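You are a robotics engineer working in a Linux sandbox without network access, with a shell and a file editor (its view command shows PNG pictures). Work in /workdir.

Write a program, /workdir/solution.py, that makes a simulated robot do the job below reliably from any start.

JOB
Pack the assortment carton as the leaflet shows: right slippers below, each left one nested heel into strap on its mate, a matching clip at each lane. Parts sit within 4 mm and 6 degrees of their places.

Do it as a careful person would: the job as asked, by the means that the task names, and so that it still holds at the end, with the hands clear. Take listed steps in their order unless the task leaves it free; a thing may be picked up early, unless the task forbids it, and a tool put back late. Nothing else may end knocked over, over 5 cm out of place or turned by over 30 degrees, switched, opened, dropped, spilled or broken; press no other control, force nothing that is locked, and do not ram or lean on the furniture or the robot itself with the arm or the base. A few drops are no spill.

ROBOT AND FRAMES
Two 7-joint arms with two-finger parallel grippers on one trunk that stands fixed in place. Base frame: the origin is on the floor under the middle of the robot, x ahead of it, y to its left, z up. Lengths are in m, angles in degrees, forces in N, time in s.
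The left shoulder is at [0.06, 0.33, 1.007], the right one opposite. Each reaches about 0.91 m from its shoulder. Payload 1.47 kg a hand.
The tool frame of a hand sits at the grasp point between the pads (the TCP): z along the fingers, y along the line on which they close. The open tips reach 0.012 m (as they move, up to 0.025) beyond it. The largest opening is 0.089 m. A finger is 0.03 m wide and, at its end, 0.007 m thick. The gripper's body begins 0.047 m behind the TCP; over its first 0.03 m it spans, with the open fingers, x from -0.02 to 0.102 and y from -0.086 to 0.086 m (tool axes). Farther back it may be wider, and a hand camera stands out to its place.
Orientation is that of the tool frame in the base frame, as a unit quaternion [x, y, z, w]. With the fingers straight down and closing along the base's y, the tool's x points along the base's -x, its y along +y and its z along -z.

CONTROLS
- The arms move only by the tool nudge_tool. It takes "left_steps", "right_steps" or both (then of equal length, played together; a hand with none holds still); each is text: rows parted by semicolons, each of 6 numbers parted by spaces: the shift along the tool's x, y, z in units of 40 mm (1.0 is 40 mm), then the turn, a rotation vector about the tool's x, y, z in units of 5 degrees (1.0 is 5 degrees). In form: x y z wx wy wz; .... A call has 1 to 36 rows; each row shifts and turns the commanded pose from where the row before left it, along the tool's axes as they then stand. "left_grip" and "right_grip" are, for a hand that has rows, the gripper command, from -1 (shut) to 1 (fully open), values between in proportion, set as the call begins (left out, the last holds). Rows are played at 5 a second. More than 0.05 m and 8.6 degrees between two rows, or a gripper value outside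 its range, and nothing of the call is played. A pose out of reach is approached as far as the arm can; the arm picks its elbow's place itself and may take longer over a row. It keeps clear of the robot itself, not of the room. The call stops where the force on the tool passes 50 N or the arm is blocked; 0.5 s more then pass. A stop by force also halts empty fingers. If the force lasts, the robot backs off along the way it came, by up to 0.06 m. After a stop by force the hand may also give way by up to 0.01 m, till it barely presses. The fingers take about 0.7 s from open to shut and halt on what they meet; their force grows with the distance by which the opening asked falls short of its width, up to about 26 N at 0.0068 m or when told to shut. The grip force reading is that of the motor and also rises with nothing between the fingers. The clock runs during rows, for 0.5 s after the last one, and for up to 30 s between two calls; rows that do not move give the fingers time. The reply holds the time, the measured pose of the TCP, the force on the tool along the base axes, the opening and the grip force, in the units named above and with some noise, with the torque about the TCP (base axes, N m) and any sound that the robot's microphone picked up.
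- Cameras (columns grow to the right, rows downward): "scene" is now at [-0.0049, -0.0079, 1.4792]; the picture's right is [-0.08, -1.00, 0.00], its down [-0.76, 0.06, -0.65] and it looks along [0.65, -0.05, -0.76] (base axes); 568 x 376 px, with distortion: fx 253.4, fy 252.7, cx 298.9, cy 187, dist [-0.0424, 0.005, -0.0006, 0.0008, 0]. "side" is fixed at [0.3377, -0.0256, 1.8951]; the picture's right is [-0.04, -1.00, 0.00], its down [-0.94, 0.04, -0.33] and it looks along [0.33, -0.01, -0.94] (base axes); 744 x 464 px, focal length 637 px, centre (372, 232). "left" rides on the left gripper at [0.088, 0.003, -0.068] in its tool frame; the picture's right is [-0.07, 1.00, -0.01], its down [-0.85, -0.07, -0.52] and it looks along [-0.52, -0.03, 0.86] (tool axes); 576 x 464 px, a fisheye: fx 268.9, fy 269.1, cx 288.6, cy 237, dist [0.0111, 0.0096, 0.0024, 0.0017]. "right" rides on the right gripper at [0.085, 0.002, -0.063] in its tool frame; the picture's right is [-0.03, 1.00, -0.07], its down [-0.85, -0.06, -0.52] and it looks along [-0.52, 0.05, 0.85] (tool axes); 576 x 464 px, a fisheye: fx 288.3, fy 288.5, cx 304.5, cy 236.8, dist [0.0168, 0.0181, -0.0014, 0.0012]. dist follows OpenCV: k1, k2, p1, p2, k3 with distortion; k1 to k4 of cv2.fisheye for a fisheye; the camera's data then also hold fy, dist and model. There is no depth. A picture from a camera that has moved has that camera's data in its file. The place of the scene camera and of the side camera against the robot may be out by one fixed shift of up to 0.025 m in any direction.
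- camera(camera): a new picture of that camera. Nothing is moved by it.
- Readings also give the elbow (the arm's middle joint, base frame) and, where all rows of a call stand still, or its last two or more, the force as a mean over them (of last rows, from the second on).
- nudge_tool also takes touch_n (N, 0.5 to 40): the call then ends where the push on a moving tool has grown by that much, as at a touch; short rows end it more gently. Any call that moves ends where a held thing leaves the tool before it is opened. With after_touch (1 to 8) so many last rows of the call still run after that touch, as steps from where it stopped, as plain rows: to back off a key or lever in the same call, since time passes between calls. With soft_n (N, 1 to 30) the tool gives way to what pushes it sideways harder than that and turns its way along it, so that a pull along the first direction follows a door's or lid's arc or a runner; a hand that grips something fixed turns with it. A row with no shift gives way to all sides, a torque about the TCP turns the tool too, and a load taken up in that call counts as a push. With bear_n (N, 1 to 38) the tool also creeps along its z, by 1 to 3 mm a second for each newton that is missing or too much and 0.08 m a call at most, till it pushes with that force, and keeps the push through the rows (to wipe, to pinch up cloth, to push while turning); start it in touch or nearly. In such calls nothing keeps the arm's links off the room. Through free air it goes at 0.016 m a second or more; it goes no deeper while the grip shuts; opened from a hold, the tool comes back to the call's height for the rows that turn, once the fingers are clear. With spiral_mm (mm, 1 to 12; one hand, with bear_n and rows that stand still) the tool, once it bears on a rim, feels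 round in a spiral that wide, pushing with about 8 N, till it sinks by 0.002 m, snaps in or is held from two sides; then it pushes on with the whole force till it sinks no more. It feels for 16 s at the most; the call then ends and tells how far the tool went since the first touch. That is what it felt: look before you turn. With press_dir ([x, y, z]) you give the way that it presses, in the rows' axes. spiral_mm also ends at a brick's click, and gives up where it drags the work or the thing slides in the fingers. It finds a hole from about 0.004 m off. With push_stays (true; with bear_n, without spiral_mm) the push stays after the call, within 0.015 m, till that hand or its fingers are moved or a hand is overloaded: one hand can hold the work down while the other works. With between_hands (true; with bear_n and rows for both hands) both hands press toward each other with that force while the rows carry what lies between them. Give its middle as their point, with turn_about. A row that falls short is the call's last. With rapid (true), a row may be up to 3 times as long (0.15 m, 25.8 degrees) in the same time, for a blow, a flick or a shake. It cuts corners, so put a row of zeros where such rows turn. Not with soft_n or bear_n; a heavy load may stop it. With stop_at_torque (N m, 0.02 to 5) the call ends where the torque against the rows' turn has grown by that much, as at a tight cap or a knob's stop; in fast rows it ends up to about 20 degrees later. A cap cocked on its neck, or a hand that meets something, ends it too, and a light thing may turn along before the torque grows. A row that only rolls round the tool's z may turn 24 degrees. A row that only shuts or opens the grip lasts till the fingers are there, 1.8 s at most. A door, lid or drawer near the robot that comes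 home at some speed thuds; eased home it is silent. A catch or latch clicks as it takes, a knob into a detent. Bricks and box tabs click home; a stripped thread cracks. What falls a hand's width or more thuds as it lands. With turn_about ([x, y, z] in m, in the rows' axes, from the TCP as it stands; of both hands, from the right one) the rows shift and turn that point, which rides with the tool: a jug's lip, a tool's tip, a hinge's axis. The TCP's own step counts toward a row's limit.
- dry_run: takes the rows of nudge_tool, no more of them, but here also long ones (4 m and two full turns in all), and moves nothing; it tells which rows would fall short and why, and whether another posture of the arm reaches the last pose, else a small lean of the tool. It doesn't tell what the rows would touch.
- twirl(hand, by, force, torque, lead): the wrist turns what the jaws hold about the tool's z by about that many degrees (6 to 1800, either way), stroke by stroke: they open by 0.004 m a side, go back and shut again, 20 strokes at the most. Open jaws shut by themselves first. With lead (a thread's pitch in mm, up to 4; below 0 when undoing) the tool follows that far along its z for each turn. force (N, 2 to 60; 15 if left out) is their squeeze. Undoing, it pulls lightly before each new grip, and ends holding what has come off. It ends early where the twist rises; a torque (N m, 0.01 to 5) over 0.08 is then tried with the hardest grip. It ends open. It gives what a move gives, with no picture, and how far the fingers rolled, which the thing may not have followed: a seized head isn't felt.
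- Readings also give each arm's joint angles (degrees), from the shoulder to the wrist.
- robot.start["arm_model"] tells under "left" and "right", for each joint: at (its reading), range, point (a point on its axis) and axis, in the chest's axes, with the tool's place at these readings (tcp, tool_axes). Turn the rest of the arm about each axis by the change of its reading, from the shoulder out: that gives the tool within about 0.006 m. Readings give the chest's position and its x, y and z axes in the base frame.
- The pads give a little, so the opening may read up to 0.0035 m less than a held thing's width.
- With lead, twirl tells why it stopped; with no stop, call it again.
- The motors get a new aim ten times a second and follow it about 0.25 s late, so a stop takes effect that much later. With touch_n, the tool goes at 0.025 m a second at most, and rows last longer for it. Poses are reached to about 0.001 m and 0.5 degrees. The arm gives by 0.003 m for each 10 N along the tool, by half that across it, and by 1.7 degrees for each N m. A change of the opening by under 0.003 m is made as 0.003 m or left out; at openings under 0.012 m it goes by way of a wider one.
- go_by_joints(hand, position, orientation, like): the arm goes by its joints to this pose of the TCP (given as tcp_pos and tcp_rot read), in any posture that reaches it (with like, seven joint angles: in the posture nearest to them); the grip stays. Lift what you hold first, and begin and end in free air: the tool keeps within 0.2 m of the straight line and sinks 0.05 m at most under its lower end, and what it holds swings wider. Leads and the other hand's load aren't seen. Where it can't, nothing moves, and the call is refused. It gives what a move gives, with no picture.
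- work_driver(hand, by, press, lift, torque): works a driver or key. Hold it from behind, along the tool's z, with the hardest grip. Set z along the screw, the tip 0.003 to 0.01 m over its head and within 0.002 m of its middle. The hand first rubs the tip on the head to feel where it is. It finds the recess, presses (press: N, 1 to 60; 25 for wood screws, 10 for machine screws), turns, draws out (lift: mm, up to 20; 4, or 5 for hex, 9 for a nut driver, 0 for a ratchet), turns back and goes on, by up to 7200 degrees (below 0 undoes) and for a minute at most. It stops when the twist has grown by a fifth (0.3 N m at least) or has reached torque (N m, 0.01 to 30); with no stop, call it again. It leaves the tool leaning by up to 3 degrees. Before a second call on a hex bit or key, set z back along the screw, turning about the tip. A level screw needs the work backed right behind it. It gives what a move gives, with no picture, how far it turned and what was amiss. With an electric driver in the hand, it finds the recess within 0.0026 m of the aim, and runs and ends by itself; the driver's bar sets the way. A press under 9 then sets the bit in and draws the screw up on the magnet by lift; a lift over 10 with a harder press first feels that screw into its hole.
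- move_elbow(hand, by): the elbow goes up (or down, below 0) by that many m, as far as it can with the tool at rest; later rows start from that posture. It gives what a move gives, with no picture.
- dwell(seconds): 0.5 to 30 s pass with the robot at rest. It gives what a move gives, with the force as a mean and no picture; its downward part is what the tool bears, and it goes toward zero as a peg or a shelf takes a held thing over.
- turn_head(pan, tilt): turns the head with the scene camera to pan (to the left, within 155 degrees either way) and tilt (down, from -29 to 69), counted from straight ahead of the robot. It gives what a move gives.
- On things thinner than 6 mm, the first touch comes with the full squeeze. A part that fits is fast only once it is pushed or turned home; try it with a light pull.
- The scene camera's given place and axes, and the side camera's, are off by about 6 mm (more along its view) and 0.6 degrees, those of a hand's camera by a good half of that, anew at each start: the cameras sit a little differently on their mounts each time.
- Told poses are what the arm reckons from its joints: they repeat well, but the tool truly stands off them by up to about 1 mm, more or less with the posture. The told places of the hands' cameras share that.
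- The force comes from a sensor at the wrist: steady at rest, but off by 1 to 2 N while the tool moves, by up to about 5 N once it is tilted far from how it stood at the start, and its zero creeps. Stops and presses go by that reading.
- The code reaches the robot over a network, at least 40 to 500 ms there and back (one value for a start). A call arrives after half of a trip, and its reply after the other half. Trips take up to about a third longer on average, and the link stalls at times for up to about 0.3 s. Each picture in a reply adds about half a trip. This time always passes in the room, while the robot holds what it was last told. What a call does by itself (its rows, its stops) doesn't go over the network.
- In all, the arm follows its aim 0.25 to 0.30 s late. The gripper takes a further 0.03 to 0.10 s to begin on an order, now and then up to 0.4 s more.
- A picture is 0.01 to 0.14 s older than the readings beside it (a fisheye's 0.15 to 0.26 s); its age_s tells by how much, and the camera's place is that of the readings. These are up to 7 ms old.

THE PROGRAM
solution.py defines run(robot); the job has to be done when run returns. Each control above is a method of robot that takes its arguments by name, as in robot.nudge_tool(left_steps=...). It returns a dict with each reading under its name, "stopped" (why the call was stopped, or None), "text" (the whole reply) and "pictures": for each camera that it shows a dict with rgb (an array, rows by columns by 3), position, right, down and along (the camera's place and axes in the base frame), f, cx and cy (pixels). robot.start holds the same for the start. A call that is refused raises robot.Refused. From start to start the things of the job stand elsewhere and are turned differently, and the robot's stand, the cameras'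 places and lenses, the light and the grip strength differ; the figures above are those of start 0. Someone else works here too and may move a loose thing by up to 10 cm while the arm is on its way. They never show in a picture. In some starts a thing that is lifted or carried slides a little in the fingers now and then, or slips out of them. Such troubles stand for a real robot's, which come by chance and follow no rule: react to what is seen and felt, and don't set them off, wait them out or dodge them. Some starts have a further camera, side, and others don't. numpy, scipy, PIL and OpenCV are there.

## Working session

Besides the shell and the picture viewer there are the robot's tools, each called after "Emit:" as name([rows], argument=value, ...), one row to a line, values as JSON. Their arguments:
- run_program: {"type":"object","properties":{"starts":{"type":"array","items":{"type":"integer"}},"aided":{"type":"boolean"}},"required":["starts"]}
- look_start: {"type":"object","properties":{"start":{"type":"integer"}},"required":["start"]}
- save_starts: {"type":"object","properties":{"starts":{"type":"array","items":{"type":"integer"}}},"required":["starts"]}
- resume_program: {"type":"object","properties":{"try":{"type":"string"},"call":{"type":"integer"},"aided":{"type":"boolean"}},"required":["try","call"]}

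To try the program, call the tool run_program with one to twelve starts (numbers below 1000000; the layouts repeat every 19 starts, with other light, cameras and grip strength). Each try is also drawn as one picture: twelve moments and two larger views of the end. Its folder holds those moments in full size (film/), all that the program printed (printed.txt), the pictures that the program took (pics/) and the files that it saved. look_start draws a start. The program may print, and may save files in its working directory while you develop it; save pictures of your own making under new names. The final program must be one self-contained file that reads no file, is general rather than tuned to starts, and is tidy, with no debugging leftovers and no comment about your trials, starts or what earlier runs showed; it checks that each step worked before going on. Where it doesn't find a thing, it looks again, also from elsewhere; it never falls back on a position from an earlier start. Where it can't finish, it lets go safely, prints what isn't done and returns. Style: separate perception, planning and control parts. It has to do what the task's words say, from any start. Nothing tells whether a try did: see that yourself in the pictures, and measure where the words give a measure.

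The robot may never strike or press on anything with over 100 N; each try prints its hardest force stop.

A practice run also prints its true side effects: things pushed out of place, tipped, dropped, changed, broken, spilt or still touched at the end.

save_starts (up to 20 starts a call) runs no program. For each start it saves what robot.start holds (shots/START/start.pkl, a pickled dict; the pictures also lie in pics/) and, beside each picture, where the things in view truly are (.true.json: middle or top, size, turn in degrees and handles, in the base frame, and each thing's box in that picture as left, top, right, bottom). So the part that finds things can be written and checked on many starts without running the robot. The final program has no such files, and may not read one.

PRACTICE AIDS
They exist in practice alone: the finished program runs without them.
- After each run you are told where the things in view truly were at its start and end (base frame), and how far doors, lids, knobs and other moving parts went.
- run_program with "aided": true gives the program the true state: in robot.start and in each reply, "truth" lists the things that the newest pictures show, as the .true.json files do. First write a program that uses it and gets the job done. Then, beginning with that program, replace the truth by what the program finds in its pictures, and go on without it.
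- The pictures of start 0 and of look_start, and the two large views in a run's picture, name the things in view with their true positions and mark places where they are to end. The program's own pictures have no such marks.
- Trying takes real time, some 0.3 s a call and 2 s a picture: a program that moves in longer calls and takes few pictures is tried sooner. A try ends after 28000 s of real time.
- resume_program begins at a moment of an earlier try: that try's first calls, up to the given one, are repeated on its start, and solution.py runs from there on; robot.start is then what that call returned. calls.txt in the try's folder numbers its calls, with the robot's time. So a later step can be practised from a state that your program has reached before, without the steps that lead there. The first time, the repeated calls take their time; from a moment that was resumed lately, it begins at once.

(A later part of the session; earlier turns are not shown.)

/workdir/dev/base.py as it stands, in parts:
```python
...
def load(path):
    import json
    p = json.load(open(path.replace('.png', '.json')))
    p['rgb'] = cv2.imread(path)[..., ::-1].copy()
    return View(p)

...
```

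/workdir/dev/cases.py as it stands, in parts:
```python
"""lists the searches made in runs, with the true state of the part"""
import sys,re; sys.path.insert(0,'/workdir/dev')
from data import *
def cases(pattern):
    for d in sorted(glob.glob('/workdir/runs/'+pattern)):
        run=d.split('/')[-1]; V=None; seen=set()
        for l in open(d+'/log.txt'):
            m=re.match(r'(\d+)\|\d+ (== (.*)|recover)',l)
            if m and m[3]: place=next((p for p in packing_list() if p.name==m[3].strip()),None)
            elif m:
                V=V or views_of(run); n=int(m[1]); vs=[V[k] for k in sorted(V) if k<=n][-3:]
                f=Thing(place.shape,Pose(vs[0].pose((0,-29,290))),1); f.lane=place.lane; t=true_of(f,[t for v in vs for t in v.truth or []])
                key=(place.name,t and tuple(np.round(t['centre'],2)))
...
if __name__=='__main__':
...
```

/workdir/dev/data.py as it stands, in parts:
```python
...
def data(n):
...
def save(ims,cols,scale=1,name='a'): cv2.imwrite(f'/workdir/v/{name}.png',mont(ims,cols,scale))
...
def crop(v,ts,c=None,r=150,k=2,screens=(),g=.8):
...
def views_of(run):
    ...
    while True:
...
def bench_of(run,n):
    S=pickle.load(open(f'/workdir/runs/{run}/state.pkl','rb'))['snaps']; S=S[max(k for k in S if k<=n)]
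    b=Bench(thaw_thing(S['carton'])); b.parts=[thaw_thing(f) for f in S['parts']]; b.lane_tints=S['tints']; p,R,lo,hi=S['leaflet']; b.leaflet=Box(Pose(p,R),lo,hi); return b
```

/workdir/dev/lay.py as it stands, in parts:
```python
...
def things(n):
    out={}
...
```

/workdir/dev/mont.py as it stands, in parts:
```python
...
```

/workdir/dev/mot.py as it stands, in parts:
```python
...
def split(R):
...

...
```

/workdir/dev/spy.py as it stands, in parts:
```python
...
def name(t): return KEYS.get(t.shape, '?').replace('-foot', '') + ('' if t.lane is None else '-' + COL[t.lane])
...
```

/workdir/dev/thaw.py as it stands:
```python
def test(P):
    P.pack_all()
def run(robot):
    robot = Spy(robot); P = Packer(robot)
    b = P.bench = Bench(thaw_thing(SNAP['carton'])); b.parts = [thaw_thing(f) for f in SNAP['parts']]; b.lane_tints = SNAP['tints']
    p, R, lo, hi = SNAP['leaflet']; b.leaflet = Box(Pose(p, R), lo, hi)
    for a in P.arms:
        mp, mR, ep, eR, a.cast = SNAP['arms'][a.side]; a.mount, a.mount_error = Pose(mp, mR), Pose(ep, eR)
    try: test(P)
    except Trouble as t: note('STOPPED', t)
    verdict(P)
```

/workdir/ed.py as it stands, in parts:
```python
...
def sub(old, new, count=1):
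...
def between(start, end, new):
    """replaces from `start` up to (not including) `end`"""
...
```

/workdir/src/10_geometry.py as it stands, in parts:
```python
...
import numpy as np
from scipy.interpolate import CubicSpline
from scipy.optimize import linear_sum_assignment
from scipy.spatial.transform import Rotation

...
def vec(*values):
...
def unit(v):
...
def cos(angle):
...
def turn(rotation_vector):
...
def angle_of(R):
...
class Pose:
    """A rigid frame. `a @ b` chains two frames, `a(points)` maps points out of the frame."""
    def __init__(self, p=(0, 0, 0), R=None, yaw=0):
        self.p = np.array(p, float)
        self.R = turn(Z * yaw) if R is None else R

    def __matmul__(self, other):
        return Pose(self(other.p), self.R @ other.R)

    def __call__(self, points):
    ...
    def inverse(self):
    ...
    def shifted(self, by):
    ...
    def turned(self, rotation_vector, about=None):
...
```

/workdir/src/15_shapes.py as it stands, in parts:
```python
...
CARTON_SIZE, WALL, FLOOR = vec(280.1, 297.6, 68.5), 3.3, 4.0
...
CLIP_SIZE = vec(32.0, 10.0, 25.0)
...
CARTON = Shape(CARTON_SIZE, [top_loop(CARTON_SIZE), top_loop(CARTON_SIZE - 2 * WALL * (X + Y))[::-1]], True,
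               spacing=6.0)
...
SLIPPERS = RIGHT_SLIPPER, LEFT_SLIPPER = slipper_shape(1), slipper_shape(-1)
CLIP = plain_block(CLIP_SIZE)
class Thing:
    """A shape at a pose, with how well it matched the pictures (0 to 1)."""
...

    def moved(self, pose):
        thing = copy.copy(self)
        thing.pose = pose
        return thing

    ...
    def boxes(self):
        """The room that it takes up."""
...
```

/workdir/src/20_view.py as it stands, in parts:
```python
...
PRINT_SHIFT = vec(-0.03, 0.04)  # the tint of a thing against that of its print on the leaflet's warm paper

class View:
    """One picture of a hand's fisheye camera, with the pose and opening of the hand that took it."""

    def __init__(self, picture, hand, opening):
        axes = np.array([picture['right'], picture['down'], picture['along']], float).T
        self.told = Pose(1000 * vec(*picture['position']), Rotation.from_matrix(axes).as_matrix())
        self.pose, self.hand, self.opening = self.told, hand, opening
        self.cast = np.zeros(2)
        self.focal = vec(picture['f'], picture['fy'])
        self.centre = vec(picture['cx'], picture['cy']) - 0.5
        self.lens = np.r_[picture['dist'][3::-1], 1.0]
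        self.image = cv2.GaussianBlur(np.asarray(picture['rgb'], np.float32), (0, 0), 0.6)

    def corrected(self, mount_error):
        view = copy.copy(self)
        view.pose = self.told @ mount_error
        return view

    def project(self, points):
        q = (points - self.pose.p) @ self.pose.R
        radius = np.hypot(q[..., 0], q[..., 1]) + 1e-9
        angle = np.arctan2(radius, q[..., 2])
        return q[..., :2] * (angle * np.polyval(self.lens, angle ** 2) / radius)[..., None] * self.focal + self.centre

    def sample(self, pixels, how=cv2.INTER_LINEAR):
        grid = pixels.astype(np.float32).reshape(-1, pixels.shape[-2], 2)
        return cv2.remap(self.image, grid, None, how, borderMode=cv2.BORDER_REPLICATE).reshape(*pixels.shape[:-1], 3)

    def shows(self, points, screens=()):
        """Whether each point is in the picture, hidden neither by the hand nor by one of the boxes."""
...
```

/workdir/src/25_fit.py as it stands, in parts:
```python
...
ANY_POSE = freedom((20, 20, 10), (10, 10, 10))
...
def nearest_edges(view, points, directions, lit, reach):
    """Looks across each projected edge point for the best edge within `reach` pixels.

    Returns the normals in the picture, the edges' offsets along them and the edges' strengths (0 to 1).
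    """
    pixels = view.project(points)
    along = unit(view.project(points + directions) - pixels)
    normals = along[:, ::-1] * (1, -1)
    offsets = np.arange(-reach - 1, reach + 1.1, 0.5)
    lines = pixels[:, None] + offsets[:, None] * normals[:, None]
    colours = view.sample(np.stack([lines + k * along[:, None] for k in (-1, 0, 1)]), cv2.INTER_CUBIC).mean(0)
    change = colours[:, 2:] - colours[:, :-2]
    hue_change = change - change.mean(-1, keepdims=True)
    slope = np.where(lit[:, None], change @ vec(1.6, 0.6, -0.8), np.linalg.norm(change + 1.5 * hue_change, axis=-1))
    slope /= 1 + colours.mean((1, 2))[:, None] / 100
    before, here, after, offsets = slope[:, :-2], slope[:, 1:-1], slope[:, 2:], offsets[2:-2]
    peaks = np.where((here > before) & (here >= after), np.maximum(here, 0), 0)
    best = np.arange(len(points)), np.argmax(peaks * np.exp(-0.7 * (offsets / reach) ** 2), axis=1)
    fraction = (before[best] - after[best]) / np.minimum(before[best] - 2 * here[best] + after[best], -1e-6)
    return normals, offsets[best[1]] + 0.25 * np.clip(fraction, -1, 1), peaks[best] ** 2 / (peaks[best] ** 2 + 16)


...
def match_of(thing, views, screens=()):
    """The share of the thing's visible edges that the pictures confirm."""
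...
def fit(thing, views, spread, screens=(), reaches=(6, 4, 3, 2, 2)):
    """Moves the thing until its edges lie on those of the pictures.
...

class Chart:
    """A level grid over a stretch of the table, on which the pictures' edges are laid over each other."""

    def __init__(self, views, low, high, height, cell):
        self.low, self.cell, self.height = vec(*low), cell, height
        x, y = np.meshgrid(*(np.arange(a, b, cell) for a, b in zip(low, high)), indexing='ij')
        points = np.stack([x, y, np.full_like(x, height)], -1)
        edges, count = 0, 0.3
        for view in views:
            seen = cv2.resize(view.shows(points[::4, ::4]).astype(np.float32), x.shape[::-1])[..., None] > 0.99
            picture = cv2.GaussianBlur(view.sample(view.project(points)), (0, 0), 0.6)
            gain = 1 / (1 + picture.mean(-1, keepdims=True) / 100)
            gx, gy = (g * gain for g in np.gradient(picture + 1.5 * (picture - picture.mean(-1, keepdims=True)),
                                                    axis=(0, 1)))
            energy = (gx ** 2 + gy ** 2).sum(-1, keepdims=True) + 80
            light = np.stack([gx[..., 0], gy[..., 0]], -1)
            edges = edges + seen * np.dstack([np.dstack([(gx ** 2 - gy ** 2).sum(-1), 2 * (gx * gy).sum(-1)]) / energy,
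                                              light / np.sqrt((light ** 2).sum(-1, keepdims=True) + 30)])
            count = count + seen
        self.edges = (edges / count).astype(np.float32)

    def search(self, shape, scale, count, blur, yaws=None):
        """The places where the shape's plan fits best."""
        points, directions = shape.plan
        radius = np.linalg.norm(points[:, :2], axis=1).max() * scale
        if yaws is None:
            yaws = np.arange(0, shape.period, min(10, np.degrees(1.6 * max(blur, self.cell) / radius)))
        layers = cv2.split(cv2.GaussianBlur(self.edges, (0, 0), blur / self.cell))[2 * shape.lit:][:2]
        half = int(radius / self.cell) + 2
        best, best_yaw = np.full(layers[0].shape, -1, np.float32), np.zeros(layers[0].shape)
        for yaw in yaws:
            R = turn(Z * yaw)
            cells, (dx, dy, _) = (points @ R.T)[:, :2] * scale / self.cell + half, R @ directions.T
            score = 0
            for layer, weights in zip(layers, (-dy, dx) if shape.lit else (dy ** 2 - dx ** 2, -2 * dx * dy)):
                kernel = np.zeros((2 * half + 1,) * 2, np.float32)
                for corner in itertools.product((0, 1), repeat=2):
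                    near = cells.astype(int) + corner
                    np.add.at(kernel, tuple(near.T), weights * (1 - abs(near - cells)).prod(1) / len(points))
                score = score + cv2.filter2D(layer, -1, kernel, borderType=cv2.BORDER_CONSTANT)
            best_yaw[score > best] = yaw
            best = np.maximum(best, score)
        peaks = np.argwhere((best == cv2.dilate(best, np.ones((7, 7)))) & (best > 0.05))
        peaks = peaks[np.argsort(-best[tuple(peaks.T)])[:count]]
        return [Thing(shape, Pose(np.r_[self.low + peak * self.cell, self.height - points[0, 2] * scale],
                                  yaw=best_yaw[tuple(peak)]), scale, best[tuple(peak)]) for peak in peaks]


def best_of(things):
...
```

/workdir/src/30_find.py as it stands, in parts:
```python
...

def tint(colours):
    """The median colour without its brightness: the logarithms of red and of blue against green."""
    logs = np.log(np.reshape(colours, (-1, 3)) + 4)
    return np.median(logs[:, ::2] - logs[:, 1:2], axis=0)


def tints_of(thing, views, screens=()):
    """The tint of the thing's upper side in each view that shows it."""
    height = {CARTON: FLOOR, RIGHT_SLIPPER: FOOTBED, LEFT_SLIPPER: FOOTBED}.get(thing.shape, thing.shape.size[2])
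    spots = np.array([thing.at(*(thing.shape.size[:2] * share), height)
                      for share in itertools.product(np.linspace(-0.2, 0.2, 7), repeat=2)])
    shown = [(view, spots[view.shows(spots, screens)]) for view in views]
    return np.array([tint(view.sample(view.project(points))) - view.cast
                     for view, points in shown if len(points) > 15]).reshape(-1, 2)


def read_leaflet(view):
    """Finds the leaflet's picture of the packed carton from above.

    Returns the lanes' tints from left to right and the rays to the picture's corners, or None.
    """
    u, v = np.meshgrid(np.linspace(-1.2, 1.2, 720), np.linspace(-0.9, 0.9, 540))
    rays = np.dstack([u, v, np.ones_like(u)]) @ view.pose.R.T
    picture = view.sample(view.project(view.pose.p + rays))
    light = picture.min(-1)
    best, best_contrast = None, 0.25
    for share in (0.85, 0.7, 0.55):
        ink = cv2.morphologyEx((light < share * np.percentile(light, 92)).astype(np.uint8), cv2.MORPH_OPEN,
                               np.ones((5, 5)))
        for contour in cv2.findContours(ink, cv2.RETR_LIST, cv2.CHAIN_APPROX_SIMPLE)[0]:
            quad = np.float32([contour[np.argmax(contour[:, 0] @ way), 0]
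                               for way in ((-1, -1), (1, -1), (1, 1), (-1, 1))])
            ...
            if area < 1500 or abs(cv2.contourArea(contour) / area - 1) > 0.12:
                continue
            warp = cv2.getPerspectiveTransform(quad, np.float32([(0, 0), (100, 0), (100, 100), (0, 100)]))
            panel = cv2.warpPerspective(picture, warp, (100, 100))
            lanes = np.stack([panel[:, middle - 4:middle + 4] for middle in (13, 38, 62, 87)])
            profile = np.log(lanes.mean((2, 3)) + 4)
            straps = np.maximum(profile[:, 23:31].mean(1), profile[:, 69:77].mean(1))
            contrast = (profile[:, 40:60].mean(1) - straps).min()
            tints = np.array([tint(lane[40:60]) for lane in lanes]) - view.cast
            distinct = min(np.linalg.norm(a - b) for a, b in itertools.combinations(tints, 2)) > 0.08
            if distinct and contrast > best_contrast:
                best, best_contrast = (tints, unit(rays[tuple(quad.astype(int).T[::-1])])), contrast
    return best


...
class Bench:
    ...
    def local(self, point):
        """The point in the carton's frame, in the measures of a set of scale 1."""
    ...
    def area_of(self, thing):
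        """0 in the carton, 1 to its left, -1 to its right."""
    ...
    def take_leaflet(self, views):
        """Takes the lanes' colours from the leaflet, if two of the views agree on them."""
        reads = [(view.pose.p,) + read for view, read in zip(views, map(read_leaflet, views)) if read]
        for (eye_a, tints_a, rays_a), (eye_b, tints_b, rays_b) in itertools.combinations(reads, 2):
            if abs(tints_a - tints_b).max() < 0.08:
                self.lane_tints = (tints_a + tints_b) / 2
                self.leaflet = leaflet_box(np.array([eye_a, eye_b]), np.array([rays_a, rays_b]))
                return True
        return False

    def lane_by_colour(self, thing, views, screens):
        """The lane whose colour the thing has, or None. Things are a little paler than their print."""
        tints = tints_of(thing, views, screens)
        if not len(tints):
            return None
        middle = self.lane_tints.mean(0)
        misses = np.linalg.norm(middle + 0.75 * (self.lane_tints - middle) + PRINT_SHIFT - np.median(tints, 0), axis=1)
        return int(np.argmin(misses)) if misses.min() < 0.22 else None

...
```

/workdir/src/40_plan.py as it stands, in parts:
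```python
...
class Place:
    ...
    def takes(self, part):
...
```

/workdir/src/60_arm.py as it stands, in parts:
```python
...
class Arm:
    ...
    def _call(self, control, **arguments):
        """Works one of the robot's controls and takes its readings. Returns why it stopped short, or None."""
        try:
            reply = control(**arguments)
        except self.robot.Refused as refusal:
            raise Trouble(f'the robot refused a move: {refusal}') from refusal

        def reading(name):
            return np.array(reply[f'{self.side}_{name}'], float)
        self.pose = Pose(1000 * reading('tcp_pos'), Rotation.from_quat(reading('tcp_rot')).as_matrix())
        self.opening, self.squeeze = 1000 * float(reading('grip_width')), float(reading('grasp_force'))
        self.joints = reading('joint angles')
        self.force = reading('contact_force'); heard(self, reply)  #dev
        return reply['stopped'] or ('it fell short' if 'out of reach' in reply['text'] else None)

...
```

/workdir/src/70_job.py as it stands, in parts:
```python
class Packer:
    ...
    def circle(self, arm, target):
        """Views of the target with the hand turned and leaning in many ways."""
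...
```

View /workdir/v/a.png

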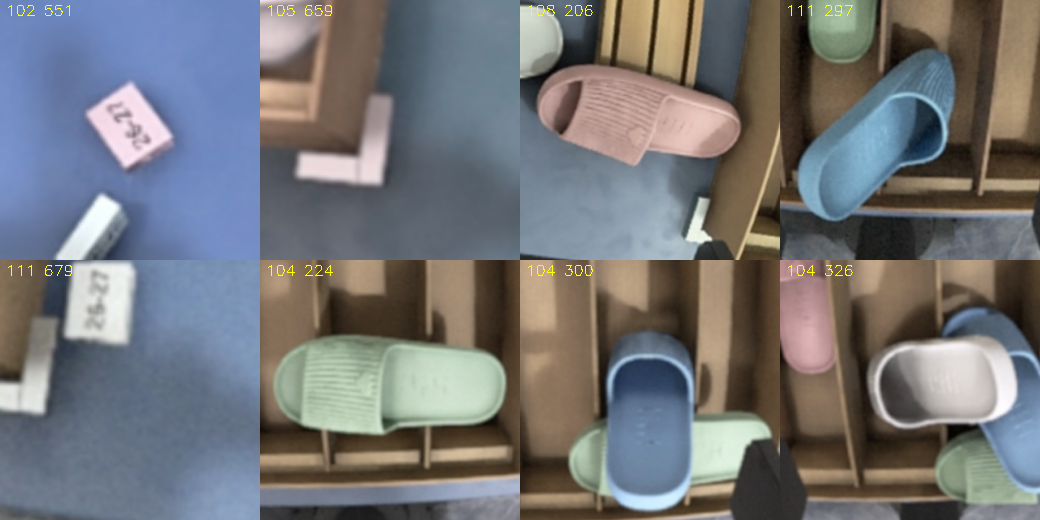

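```bash
cd /workdir && cat > /tmp/e.py <<'EOF'
import sys; sys.path.insert(0,'/workdir')
from ed import *
sub('from scipy.interpolate import CubicSpline\nfrom scipy.optimize import linear_sum_assignment\n', 'from scipy import fft\nfrom scipy.interpolate import CubicSpline\n')
sub('''(0, 0), 0.6)

    def corrected(''', '''(0, 0), 0.6)
        self.weight = np.ones(self.image.shape[:2], np.float32)

    def singling_out(self, tint, others):
        """The view with little weight on edges that lie away from this tint or belong to the other things."""
        view = copy.copy(self)
        miss = np.linalg.norm(tints(self.image) - self.cast - tint, axis=-1)
        alike = cv2.erode(np.exp(-(miss / 0.2) ** 4).astype(np.float32), np.ones((3, 3)))
        explained = np.zeros_like(alike)
        for thing in others:
            for pixel in self.project(thing.outline(self.pose.p)).round().astype(int):
                cv2.circle(explained, tuple(pixel.tolist()), 3, 0.8, -1)
        view.weight = cv2.dilate(alike, np.ones((11, 11))) * (1 - explained)
        return view

    def corrected(''')
sub('''    def sample(self, pixels, how=cv2.INTER_LINEAR):
        grid = pixels.astype(np.float32).reshape(-1, pixels.shape[-2], 2)
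        return cv2.remap(self.image, grid, None, how, borderMode=cv2.BORDER_REPLICATE).reshape(*pixels.shape[:-1], 3)

''', '')
sub('''class View:''', '''def sample(image, pixels, how=cv2.INTER_LINEAR):
    grid = pixels.astype(np.float32).reshape(-1, pixels.shape[-2], 2)
    return cv2.remap(image, grid, None, how, borderMode=cv2.BORDER_REPLICATE).reshape(*pixels.shape[:-1], -1)


def tints(colours):
    """Colours without their brightness: the logarithms of red and of blue against green."""
    logs = np.log(colours + 4)
    return logs[..., ::2] - logs[..., 1:2]


def main_tint(colours):
    return np.median(tints(colours).reshape(-1, 2), axis=0)


class View:''')
between('def tint(colours):', 'def tints_of(', '')
sub('tint(view.sample(view.project(points)))', 'main_tint(sample(view.image, view.project(points)))')
sub('''            tints = np.array([tint(lane[40:60]) for lane in lanes]) - view.cast
            distinct = min(np.linalg.norm(a - b) for a, b in itertools.combinations(tints, 2)) > 0.08''', '''            hues = np.array([main_tint(lane[40:60]) for lane in lanes]) - view.cast
            distinct = min(np.linalg.norm(a - b) for a, b in itertools.combinations(hues, 2)) > 0.08''')
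sub('(tints, unit(rays', '(hues, unit(rays')
sub('view.sample(np.stack(', 'sample(view.image, np.stack(')
sub('picture = view.sample(view.project(view.pose.p + rays))', 'picture = sample(view.image, view.project(view.pose.p + rays))')
sub('''    return normals, offsets[best[1]] + 0.25 * np.clip(fraction, -1, 1), peaks[best] ** 2 / (peaks[best] ** 2 + 16)''',
'''    strengths = peaks[best] ** 2 / (peaks[best] ** 2 + 16) * sample(view.weight, pixels)[:, 0]
    return normals, offsets[best[1]] + 0.25 * np.clip(fraction, -1, 1), strengths''')
between('            picture = cv2.GaussianBlur(view.sample(', '            count = count + seen', '''            pixels = view.project(points)
            picture = cv2.GaussianBlur(sample(view.image, pixels), (0, 0), 0.6)
            grey = picture.mean(-1, keepdims=True)
            gx, gy = np.gradient(picture + 1.5 * (picture - grey), axis=(0, 1)) / (1 + grey / 100)
            lines = np.dstack([(gx ** 2 - gy ** 2).sum(-1), 2 * (gx * gy).sum(-1)])
            lines /= (gx ** 2 + gy ** 2).sum(-1, keepdims=True) + 80
            light = np.dstack([gx[..., 0], gy[..., 0]])
            light /= np.sqrt((light ** 2).sum(-1, keepdims=True) + 30)
            edges = edges + seen * sample(view.weight, pixels) * np.dstack([lines, light])
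''')
between('            R = turn(Z * yaw)\n            cells,', '            best_yaw[score', '''            R = turn(Z * yaw)
            kernels = stencil(points @ R.T * scale / self.cell + half, directions @ R.T, 2 * half + 1, shape.lit)
            score = sum(cv2.filter2D(layer, -1, kernel, borderType=cv2.BORDER_CONSTANT)
                        for layer, kernel in zip(layers, kernels))
''')
sub('class Chart:', '''def stencil(cells, directions, size, lit=False):
    """Two grids that, laid over two layers of a chart, tell how well it shows edges at these cells."""
    dx, dy = unit(directions[:, :2]).T
    near = np.floor(cells[:, :2]).astype(int) + np.array(list(itertools.product((0, 1), repeat=2)))[:, None]
    shares = (1 - abs(near - cells[:, :2])).prod(-1) / len(cells)
    index = (near % size @ (size, 1)).ravel()
    return np.float32([np.bincount(index, (shares * weights).ravel(), size ** 2).reshape(size, size)
                       for weights in ((-dy, dx) if lit else (dy ** 2 - dx ** 2, -2 * dx * dy))])


class Chart:''')
sub('''    def moved(self, pose):''', '''    def outline(self, eye):
        """Points along all the edges that may show from the eye."""
        points = self.shape.edges(self.pose.inverse(eye) / self.scale)[0]
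        if self.shape is CARTON:
            points = np.r_[points, points * (1, 1, 0) + Z * FLOOR / 2]
        return self.pose(points * self.scale)

    def moved(self, pose):''')
sub('def tints_of(', '''def attitudes(shape, step):
    """Rotations that lay the shape in all ways, so finely that none of its points jumps by more than the step."""
    long = np.argmax(shape.size)
    swing = min(22.5, np.degrees(2 * step / shape.size[long]))
    period = 360 if shape in SLIPPERS else 180
    steepest = 20 if shape.lit else 90
    for pitch in np.linspace(-steepest, steepest, 2 * round(steepest / swing / 1.3) + 1):
        for yaw in np.linspace(0, period, int(period * cos(pitch) / swing) + 1, endpoint=False):
            for roll in np.arange(0, period, 22.5):
                yield turn(Z * yaw) @ turn((Y, X)[long] * pitch) @ turn((X, Y)[long] * roll)


def guesses_in_any_pose(shape, scale, views, spot, floor):
    """Poses of all kinds, round the spot and up to a carton's height over the floor, that fit the views' edges."""
    cell, size = (1.6, 160) if shape is CLIP else (3.6, 144 if shape.lit else 108)
    low = spot[:2] - cell * size / 2
    levels = floor + np.arange(4, 125, 5.5 * cell)
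    charts = np.array([[cv2.split(cv2.GaussianBlur(Chart([view], low, low + cell * (size - 0.5), level, cell).edges,
                                                   (0, 0), 1.0))[:2] for view in views] for level in levels])
    spectra, guesses = fft.rfft2(charts), []
    for R in attitudes(shape, 4.4 * cell):
        centred = Pose(R=R) @ Pose(-Z * shape.size[2] * scale / 2)
        gaps = levels - floor + centred(np.concatenate(shape.solids) * scale)[:, 2].min()
        possible = np.flatnonzero((gaps > -3 * cell) & (gaps < CARTON_SIZE[2] + 3 * cell))
        pose, kernels = centred.shifted(np.r_[spot[:2], levels[possible].mean()]), []
        for view in views:
            points, directions, _ = shape.edges(pose.inverse(view.pose.p) / scale)
            rays = pose(np.array([points, points + directions]) * scale) - view.pose.p
            here, ahead = view.pose.p - pose.p + rays * (pose.p[2] - view.pose.p[2]) / rays[..., 2:]
            kernels.append(stencil(-here / cell, ahead - here, size))
        scores = fft.irfft2((spectra[possible] * fft.rfft2(np.array(kernels))).sum((1, 2)))
        level, *peak = np.unravel_index(np.argmax(scores), scores.shape)
        middle = np.r_[low + cell * vec(*peak), levels[possible][level]]
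        guesses.append(Thing(shape, centred.shifted(middle), scale, scores.max()))
    return guesses


def distinct(things, count):
    """The best of the things, leaving out those that lie nearly like a better one."""
    kept = []
    for thing in sorted(things, key=lambda thing: -thing.match):
        if len(kept) < count and all(np.linalg.norm(thing.middle - other.middle) > 15
                                     or angle_of(thing.pose.R.T @ other.pose.R) > 25 for other in kept):
            kept.append(thing)
    return kept


def find_in_any_pose(shape, scale, views, spot, floor, screens):
    """The likeliest poses of a thing that may lie anyhow near the spot."""
    def fitted(thing):
        return fit(thing, views, ANY_POSE, screens, (8, 6, 5, 4, 3, 2, 2))[0]
    found = []
    for thing in distinct(map(fitted, distinct(guesses_in_any_pose(shape, scale, views, spot, floor), 40)), 4):
        swings = np.minimum(20, 2000 / np.sqrt((shape.size ** 2).sum() - shape.size ** 2))
        for swing in np.concatenate([np.diag(swings), -np.diag(swings)] * 2):
            thing = best_of([thing, fitted(thing.moved(thing.pose.turned(thing.pose.R @ swing, thing.middle)))])
        found.append(thing)
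    return found


def tints_of(''')
between('        tints = tints_of(thing, views, screens)', '        return int(np.argmin', '''        seen = tints_of(thing, views, screens)
        if not len(seen):
            return None
        misses = np.linalg.norm(self.lane_tints - np.median(seen, 0), axis=1)
''')
sub(''', or None. Things are a little paler than their print."""''', ''', or None."""''')
sub('''if two of the views agree on them."""''', '''if two views agree on them. Things are paler than their print."""''')
sub('''                self.lane_tints = (tints_a + tints_b) / 2
''', '''                printed = (tints_a + tints_b) / 2
                self.lane_tints = 0.75 * printed + 0.25 * printed.mean(0) + PRINT_SHIFT
''')
sub("            distinct = min(", "            varied = min("); sub("if distinct and contrast", "if varied and contrast")
s=open('dev/data.py').read().replace("b.lane_tints=S['tints'];","b.lane_tints=S['tints'] if run>'026' else .75*S['tints']+.25*S['tints'].mean(0)+PRINT_SHIFT;"); open('dev/data.py','w').write(s)
s=open('resume').read().replace("k = max(k for k in S if k <= n)\n","k = max(k for k in S if k <= n)\nif sys.argv[1] < 'runs/026': t = S[k]['tints']; S[k]['tints'] = .75*t + .25*t.mean(0) + (-.03, .04)\n"); open('resume','w').write(s)
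EOF
python /tmp/e.py; cat > dev/t7.py <<'EOF'
import sys; sys.path.insert(0,'/workdir/dev')
from cases import *
cv2.setNumThreads(1); ims=[]
for i,(run,n,place,vs,spot,t) in enumerate(c for c in cases('02[24]*') if (not c[5] or c[5]['tilt']>8 or c[1]==224) and c[1] not in (357,575,308,659)):
    if i%2!=int(sys.argv[1]): continue
    b=bench_of(run,n); b.parts=[p for p in b.parts if not place.takes(p)]; t0=time.time()
    ws=[v.singling_out(b.lane_tints[place.lane],[b.carton]+b.parts) for v in vs]
    F=sorted(find_in_any_pose(place.shape,b.scale,ws,spot,b.table,b.boxes()),key=lambda f:-f.match); f=F[0]
    print(run[9:],n,name(f),['%.2f'%x.match for x in distinct(F,3)],'t%.0f'%f.pose.tilt,t and (t['tilt'],(vec(*t['centre'])*1e3-f.middle).round()),'%.0fs'%(time.time()-t0))
    r=100 if place.shape in SLIPPERS else 50; ims.append(crop(vs[0],[f],f.middle,r,85/r))
pickle.dump(ims,open('/tmp/ims%s'%sys.argv[1],'wb'))
EOF
python dev/t7.py 0 > /tmp/o0 2>&1 & python dev/t7.py 1 > /tmp/o1 2>&1; wait; cat /tmp/o0 /tmp/o1
```

```text
100 503 left ['0.50', '0.32', '0.26'] t20 (20, array([ 2., -1., -0.])) 15s
102 551 clip ['0.83', '0.83', '0.56'] t94 (90, array([-1.,  0., -0.])) 6s
108 206 right ['0.73', '0.46', '0.42'] t34 (34, array([-1., -2., -0.])) 15s
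111 297 right ['0.33', '0.26', '0.26'] t107 (57, array([ -4., -14.,  12.])) 15s
104 224 right ['0.58', '0.38', '0.37'] t2 (0, array([-0., -0.,  0.])) 14s
104 326 right ['0.33', '0.32', '0.28'] t112 (52, array([-207.,  -66.,  -37.])) 15s
101 811 left ['0.59', '0.39', '0.32'] t20 (20, array([ 1., -1.,  1.])) 15s
107 577 right ['0.70', '0.45', '0.30'] t20 (19, array([ 0.,  1., -0.])) 15s
108 416 left ['0.77', '0.50', '0.39'] t13 (11, array([-0., -1.,  0.])) 15s
111 679 clip ['0.68', '0.65', '0.65'] t100 None 5s
104 300 right ['0.34', '0.27', '0.20'] t76 (66, array([ 8., -1.,  6.])) 15s
104 446 right ['0.32', '0.26', '0.23'] t127 (50, array([20., 10., 17.])) 14s
```

```bash
cd /workdir && cat > /tmp/t.py <<'EOF'
import sys; sys.path.insert(0,'/workdir/dev')
from cases import *
ims=[]; C=[]
for run,n,place,vs,spot,t in cases('02[24]*'):
    if n not in (297,300,446,326) or not t or t['tilt']<8: continue
    b=bench_of(run,n); b.parts=[p for p in b.parts if not place.takes(p)]
    ws=[v.singling_out(b.lane_tints[place.lane],[b.carton]+b.parts) for v in vs]
    f=best_of(find_in_any_pose(place.shape,b.scale,ws,spot,b.table,b.boxes()))
    for v in vs: ims.append(crop(v,[f],vec(*t['centre'])*1e3,90,1.25,b.boxes()))
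    w=copy.copy(ws[0]); w.image=w.image*w.weight[...,None]; ims.append(crop(w,[],vec(*t['centre'])*1e3,90,1.25))
save(ims,4)
EOF
python /tmp/t.py
```

```text
(no output)
```

View /workdir/v/a.png

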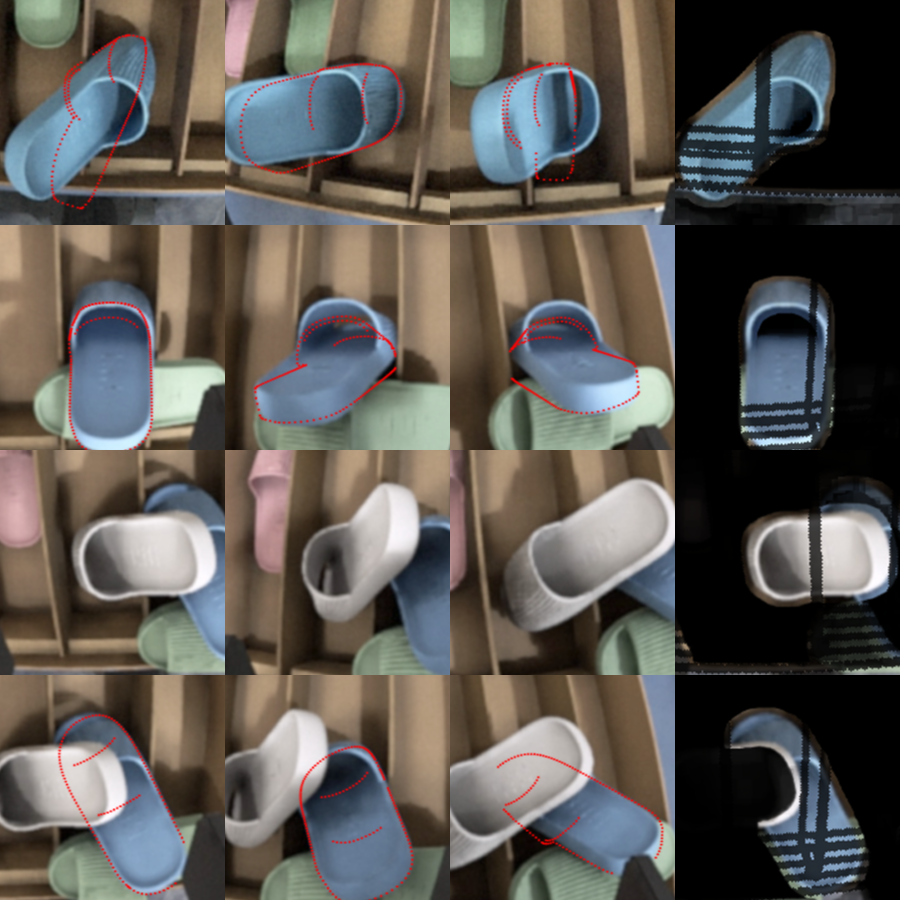

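```bash
cd /workdir && cat > /tmp/e.py <<'EOF'
import sys; sys.path.insert(0,'/workdir')
from ed import *
sub("centred.shifted(np.r_[spot[:2], levels[possible].mean()]), []", "centred.shifted(np.r_[spot[:2], np.clip(spot[2], *levels[possible[[0, -1]]])]), []")
EOF
python /tmp/e.py; cat > dev/t7.py <<'EOF'
import sys; sys.path.insert(0,'/workdir/dev')
from cases import *
cv2.setNumThreads(1); ims=[]
for i,(run,n,place,vs,spot,t) in enumerate(c for c in cases('02[24]*') if c[1] in (297,300,446,326) and c[5] and c[5]['tilt']>8):
    if i%2!=int(sys.argv[1]): continue
    b=bench_of(run,n); b.parts=[p for p in b.parts if not place.takes(p)]; t0=time.time()
    ws=[v.singling_out(b.lane_tints[place.lane],[p for p in b.parts if p.lane==place.lane]) for v in vs]; spot=spot+Z*35
    for k in range(3):
        if k==2: spot=vec(*t['centre'])*1e3
        G=distinct(guesses_in_any_pose(place.shape,b.scale,ws,spot,b.table),4)
        F=sorted(find_in_any_pose(place.shape,b.scale,ws,spot,b.table,()),key=lambda f:-f.match); f=F[0]; spot=f.middle
        print(n,['%.2f/%.0f'%(x.match,x.pose.tilt) for x in G],['%.2f/%.0f'%(x.match,x.pose.tilt) for x in distinct(F,3)],'%.2f'%match_of(f,ws,b.boxes()),t and (t['tilt'],(vec(*t['centre'])*1e3-f.middle).round()))
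    ims+=[crop(v,[f],f.middle,90,1.25) for v in vs]
pickle.dump(ims,open('/tmp/ims%s'%sys.argv[1],'wb'))
EOF
python dev/t7.py 0 > /tmp/o0 2>&1 & python dev/t7.py 1 > /tmp/o1 2>&1; wait; cat /tmp/o0 /tmp/o1 | tr -d "'"
```

```text
297 [1.19/49, 1.05/49, 1.02/131, 0.91/69] [0.69/56, 0.29/78, 0.28/31] 0.69 (57, array([-0., -0., -1.]))
297 [1.16/45, 1.01/131, 0.97/60, 0.95/69] [0.69/56, 0.39/131, 0.33/69] 0.69 (57, array([-0., -0., -1.]))
297 [1.16/45, 1.01/131, 0.97/60, 0.95/69] [0.36/106, 0.33/69, 0.31/40] 0.36 (57, array([ -3., -14.,  11.]))
326 [1.20/62, 0.99/62, 0.90/79, 0.85/90] [0.35/61, 0.33/104, 0.33/133] 0.34 (52, array([4., 4., 1.]))
326 [1.22/49, 0.99/79, 0.90/49, 0.88/135] [0.73/51, 0.32/128, 0.32/105] 0.73 (52, array([-0.,  1.,  1.]))
326 [1.21/49, 0.96/79, 0.91/49, 0.87/135] [0.73/51, 0.39/138, 0.25/29] 0.73 (52, array([-0.,  1.,  1.]))
300 [1.18/60, 0.89/69, 0.88/62, 0.87/76] [0.41/76, 0.25/31, 0.23/60] 0.41 (66, array([ 8., -1.,  6.]))
300 [1.07/62, 0.90/76, 0.88/62, 0.87/84] [0.37/79, 0.26/31, 0.26/97] 0.37 (66, array([11., -2.,  7.]))
300 [1.15/62, 0.90/62, 0.86/60, 0.84/79] [0.67/65, 0.29/85, 0.27/27] 0.67 (66, array([-1.,  0., -0.]))
446 [0.65/49, 0.59/112, 0.57/0, 0.57/90] [0.37/71, 0.33/137, 0.31/132] 0.25 (50, array([-205.,  -65.,    1.]))
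446 [0.61/0, 0.61/15, 0.60/0, 0.56/90] [0.33/56, 0.27/144, 0.22/121] 0.33 (50, array([-248., -121.,   -3.]))
446 [0.62/60, 0.59/112, 0.57/68, 0.57/90] [0.49/50, 0.40/127, 0.26/107] 0.52 (50, array([-0.,  0.,  0.]))
```

```bash
cd /workdir && cat > /tmp/e.py <<'EOF'
import sys; sys.path.insert(0,'/workdir')
from ed import *
sub('''    strengths = peaks[best] ** 2 / (peaks[best] ** 2 + 16) * sample(view.weight, pixels)[:, 0]
    return normals, offsets[best[1]] + 0.25 * np.clip(fraction, -1, 1), strengths''', '''    return normals, offsets[best[1]] + 0.25 * np.clip(fraction, -1, 1), peaks[best] ** 2 / (peaks[best] ** 2 + 16)''')
sub('    slope /= 1 + colours.mean((1, 2))[:, None] / 100\n', '    slope *= sample(view.weight, lines)[..., 0] ** 2 / (1 + colours.mean((1, 2))[:, None] / 100)\n')
sub('ANY_POSE, screens, (8, 6, 5, 4, 3, 2, 2))[0]', 'ANY_POSE, screens, (18, 15, 12, 9, 6, 4, 3, 2))[0]')
sub('np.concatenate([np.diag(swings), -np.diag(swings)] * 2)', 'np.concatenate([np.diag(swings) * share for share in (1, -1, 0.5, -0.5)])')
EOF
python /tmp/e.py; python dev/t7.py 0 > /tmp/o0 2>&1 & python dev/t7.py 1 > /tmp/o1 2>&1; wait; cat /tmp/o0 /tmp/o1 | tr -d "'" | sed 's/\[[^]]*\]//'
cat > /tmp/t.py <<'EOF'
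import sys; sys.path.insert(0,'/workdir/dev')
from data import *
ims=[]
for run in ('024_start103','024_start111'):
    V=views_of(run); b=bench_of(run,62)
    for p in [p for p in b.parts if p.shape is CLIP][:2]:
        for sg in (1,-1):
            c=[(sg*unit(p.pose.inverse(v.pose.p))[1]/np.linalg.norm(v.pose.p-p.pose.p),n) for n,v in V.items() if n<480 and v.shows(p.middle[None],b.carton.boxes())[0] and n>130]
            v=V[max(c)[1]]; ims.append(crop(v,[],p.middle,22,2.8))
    for n,v in V.items():
        if v.load and v.load.shape is CLIP and len(ims)%8: ims.append(crop(v,[],v.hand(v.load.middle),61.6,1)); u=V[max(k for k in V if k<n)]; q=min((p for p in b.parts if p.shape is CLIP and p.lane==v.load.lane),key=id,default=None); q and ims.append(crop(u,[],q.middle,30.8,2))
save([cv2.resize(i,(120,120)) for i in ims],8)
EOF
python /tmp/t.py
```

```text
Traceback (most recent call last):
  File "/workdir/dev/t7.py", line 11, in <module>
    F=sorted(find_in_any_pose(place.shape,b.scale,ws,spot,b.table,()),key=lambda f:-f.match); f=F; spot=f.middle
             ~~~~~~~~~~~~~~~~^^^^^^^^^^^^^^^^^^^^^^^^^^^^^^^^^^^^^^^^
  File "/workdir/src/30_find.py", line 94, in find_in_any_pose
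    for thing in distinct(map(fitted, distinct(guesses_in_any_pose(shape, scale, views, spot, floor), 40)), 4):
                 ~~~~~~~~^^^^^^^^^^^^^^^^^^^^^^^^^^^^^^^^^^^^^^^^^^^^^^^^^^^^^^^^^^^^^^^^^^^^^^^^^^^^^^^^^^^^^
  File "/workdir/src/30_find.py", line 82, in distinct
    for thing in sorted(things, key=lambda thing: -thing.match):
                 ~~~~~~^^^^^^^^^^^^^^^^^^^^^^^^^^^^^^^^^^^^^^^^
  File "/workdir/src/30_find.py", line 92, in fitted
    return fit(thing, views, ANY_POSE, screens, (18, 15, 12, 9, 6, 4, 3, 2))
           ~~~^^^^^^^^^^^^^^^^^^^^^^^^^^^^^^^^^^^^^^^^^^^^^^^^^^^^^^^^^^^^^^
  File "/workdir/src/25_fit.py", line 73, in fit
    evidence = edge_evidence(thing, view, screens, reach)
  File "/workdir/src/25_fit.py", line 46, in edge_evidence
    return (placed, lit) + nearest_edges(view, placed, directions, lit, reach)
                           ~~~~~~~~~~~~~^^^^^^^^^^^^^^^^^^^^^^^^^^^^^^^^^^^^^^
  File "/workdir/src/25_fit.py", line 31, in nearest_edges
    slope *= sample(view.weight, lines) ** 2 / (1 + colours.mean((1, 2))[:, None] / 100)
ValueError: operands could not be broadcast together with shapes (170,75) (170,77) (170,75) 
Traceback (most recent call last):
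  File "/workdir/dev/t7.py", line 11, in <module>
    F=sorted(find_in_any_pose(place.shape,b.scale,ws,spot,b.table,()),key=lambda f:-f.match); f=F; spot=f.middle
             ~~~~~~~~~~~~~~~~^^^^^^^^^^^^^^^^^^^^^^^^^^^^^^^^^^^^^^^^
  File "/workdir/src/30_find.py", line 94, in find_in_any_pose
    for thing in distinct(map(fitted, distinct(guesses_in_any_pose(shape, scale, views, spot, floor), 40)), 4):
                 ~~~~~~~~^^^^^^^^^^^^^^^^^^^^^^^^^^^^^^^^^^^^^^^^^^^^^^^^^^^^^^^^^^^^^^^^^^^^^^^^^^^^^^^^^^^^^
  File "/workdir/src/30_find.py", line 82, in distinct
    for thing in sorted(things, key=lambda thing: -thing.match):
                 ~~~~~~^^^^^^^^^^^^^^^^^^^^^^^^^^^^^^^^^^^^^^^^
  File "/workdir/src/30_find.py", line 92, in fitted
    return fit(thing, views, ANY_POSE, screens, (18, 15, 12, 9, 6, 4, 3, 2))
           ~~~^^^^^^^^^^^^^^^^^^^^^^^^^^^^^^^^^^^^^^^^^^^^^^^^^^^^^^^^^^^^^^
  File "/workdir/src/25_fit.py", line 73, in fit
    evidence = edge_evidence(thing, view, screens, reach)
  File "/workdir/src/25_fit.py", line 46, in edge_evidence
    return (placed, lit) + nearest_edges(view, placed, directions, lit, reach)
                           ~~~~~~~~~~~~~^^^^^^^^^^^^^^^^^^^^^^^^^^^^^^^^^^^^^^
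  File "/workdir/src/25_fit.py", line 31, in nearest_edges
    slope *= sample(view.weight, lines) ** 2 / (1 + colours.mean((1, 2))[:, None] / 100)
ValueError: operands could not be broadcast together with shapes (165,75) (165,77) (165,75) 
```

View /workdir/v/a.png

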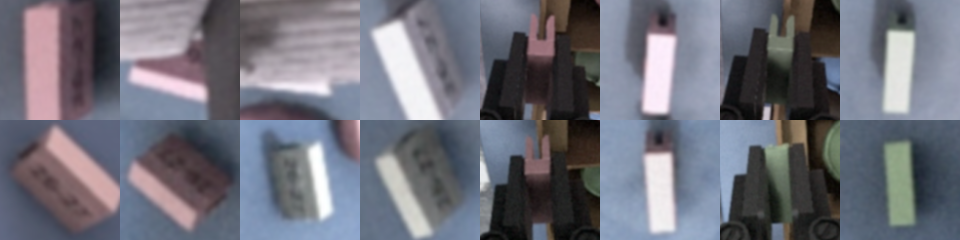

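```bash
cd /workdir && cat > /tmp/e.py <<'EOF'
import sys; sys.path.insert(0,'/workdir')
from ed import *
sub('    slope *= sample(view.weight, lines)[..., 0] ** 2 / (1 + colours.mean((1, 2))[:, None] / 100)\n', '    slope /= 1 + colours.mean((1, 2))[:, None] / 100\n')
sub('''    peaks = np.where((here > before) & (here >= after), np.maximum(here, 0), 0)
''', '''    peaks = np.where((here > before) & (here >= after), np.maximum(here, 0), 0)
    peaks *= sample(view.weight, lines[:, 2:-2])[..., 0] ** 2
''')
sub('def tints_of(', '''def label_height(clip, views, screens=()):
    """How much darker the upper half of a clip's faces is than the lower. The size is printed above the slot."""
    x, z = np.meshgrid(np.linspace(-11, 11, 23), np.linspace(-8, 8, 17))
    votes = [0.0]
    for view, side in itertools.product(views, (-1, 1)):
        points = clip.pose(np.dstack([x, 0 * x + side * CLIP_SIZE[1] / 2, z + CLIP_SIZE[2] / 2]) * clip.scale)
        if side * unit(clip.pose.inverse(view.pose.p))[1] > 0.3 and view.shows(points, screens).all():
            votes.append(-np.mean(np.log(sample(view.image, view.project(points)).mean(-1) + 4) * np.sign(z)))
    return sum(votes) / max(1, len(votes) - 1)


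def tints_of(''')
EOF
python /tmp/e.py; python dev/t7.py 0 > /tmp/o0 2>&1 & python dev/t7.py 1 > /tmp/o1 2>&1; wait; cat /tmp/o0 /tmp/o1 | tr -d "'" | sed 's/\[[^]]*\]//' | tail -12
cat > /tmp/t.py <<'EOF'
import sys; sys.path.insert(0,'/workdir/dev')
from cases import *
for d in sorted(glob.glob('/workdir/runs/022*')):
    run=d.split('/')[-1]; V=views_of(run); n=min(pickle.load(open(d+'/state.pkl','rb'))['snaps']); b=bench_of(run,n); vs=[v for k,v in V.items() if k<=n][-8:-4]
    print(*['%.3f'%label_height(p,vs,b.boxes(p)) for p in b.parts if p.shape is CLIP],end=' | ')
for run,n,place,vs,spot,t in cases('022_start1[01][12]'):
    if place.shape is CLIP:
        b=bench_of(run,n); ws=[v.singling_out(b.lane_tints[place.lane],[]) for v in vs]
        for f in find_in_any_pose(CLIP,b.scale,ws,spot,b.table,b.boxes()): print('\n',n,'%.2f'%f.match,b.local(f.middle),f.pose.R[:,2],'%.3f'%label_height(f,vs),end='')
EOF
python /tmp/t.py
```

```text
297  [0.70/56, 0.35/123] 0.70 (57, array([-0., -0., -1.]))
297  [0.71/56, 0.51/124, 0.35/124] 0.71 (57, array([-0., -0., -1.]))
297  [0.71/56, 0.51/124, 0.35/123] 0.71 (57, array([-0., -0., -1.]))
326  [0.73/51, 0.48/130, 0.39/59] 0.73 (52, array([-0.,  1.,  1.]))
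326  [0.73/51, 0.48/130, 0.41/82] 0.73 (52, array([-0.,  1.,  1.]))
326  [0.73/51, 0.48/130, 0.33/133] 0.73 (52, array([-0.,  1.,  1.]))
300  [0.67/65, 0.38/63] 0.67 (66, array([-1.,  0.,  0.]))
300  [0.67/65, 0.39/69] 0.67 (66, array([-1.,  0., -0.]))
300  [0.67/65, 0.39/69] 0.67 (66, array([-1.,  0.,  0.]))
446  [0.40/20, 0.39/127, 0.37/138] 0.25 (50, array([-206.,  -43.,   -0.]))
446  [0.36/69, 0.36/65, 0.34/70] 0.25 (50, array([-189.,  -34.,  -16.]))
446  [0.49/50, 0.40/127, 0.39/17] 0.52 (50, array([-0.,  0.,  0.]))
-0.159 0.000 -0.104 | 0.000 -0.106 -0.153 -0.082 | 0.000 -0.073 -0.108 0.000 | -0.124 -0.156 -0.068 | -0.070 -0.052 -0.101 -0.092 | -0.113 -0.104 -0.072 -0.058 | -0.089 0.000 0.000 0.000 | 0.000 0.000 -0.091 -0.071 | 0.000 -0.088 -0.058 -0.063 | -0.129 -0.115 -0.166 -0.158 | -0.045 -0.063 -0.078 -0.030 | -0.108 -0.085 0.000 -0.056 | 
 551 0.83 [  57.6 -275.9    5.3] [ 0.6 -0.8  0.1] 0.014
 551 0.73 [  57.6 -276.1    7.4] [ 0.5 -0.6 -0.6] -0.113
 551 0.75 [  57.5 -275.4    9. ] [ 0.6 -0.8  0.1] -0.003
 551 0.84 [  57.6 -275.9    5.3] [ 0.6 -0.8  0.1] 0.014
 606 0.72 [104.2 -35.   10.3] [ 0.3  0.5 -0.8] 0.000
 606 0.78 [-49.3 -56.8  31.9] [-0.1 -1.  -0. ] 0.000
 606 0.72 [105.  -29.5   9.3] [ 0.2 -0.8 -0.6] 0.000
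 606 0.57 [ 77.5 -23.5  32.4] [ 0.9 -0.2  0.3] 0.001
 679 0.70 [-123.3 -115.4   12.3] [ 1.  -0.1  0.2] 0.181
 679 0.70 [-106.5 -176.5    6.8] [ 0.1  1.  -0.2] 0.016
 679 0.70 [-149.5 -139.9   10. ] [ 0.1  0.6 -0.8] 0.116
 679 0.69 [-105.9 -175.9    5.5] [-0.1 -1.  -0.1] -0.047
```

```bash
cd /workdir && cat > /tmp/t.py <<'EOF'
import sys; sys.path.insert(0,'/workdir/dev')
from cases import *
def faces(clip,views,screens):
    x, z = np.meshgrid(np.linspace(-16, 16, 65), np.linspace(25, 0, 51))
    for view, side in itertools.product(views, (-1, 1)):
        points = clip.pose(np.dstack([-side*x, 0 * x + side * 5, z]) * clip.scale)
        if side * unit(clip.pose.inverse(view.pose.p))[1] > 0.4 and view.shows(points[6:-6,6:-6], screens).all(): yield sample(view.image, view.project(points),cv2.INTER_CUBIC)
ims=[]
for d in sorted(glob.glob('/workdir/runs/022*')):
    run=d.split('/')[-1]; V=views_of(run); n=min(pickle.load(open(d+'/state.pkl','rb'))['snaps']); b=bench_of(run,n); vs=[v for k,v in V.items() if k<=n][-8:-4]
    F=[f for p in b.parts if p.shape is CLIP for f in faces(p,vs,b.boxes(p))]; ims+=[np.clip(f[...,::-1]*150/f.mean(),0,255).astype(np.uint8) for f in F[:1]]
for run,n,place,vs,spot,t in cases('022_start1[01][12]'):
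    if n in (551,679):
        b=bench_of(run,n); ws=[v.singling_out(b.lane_tints[place.lane],[]) for v in vs]
        f=best_of(f for f in find_in_any_pose(CLIP,b.scale,ws,spot,b.table,b.boxes()) if b.area_of(f)); ims+=[np.clip(f[...,::-1],0,255).astype(np.uint8) for f in faces(f,vs,())][:2]
save(ims,8,1.6)
EOF
python /tmp/t.py
```

```text
(no output)
```

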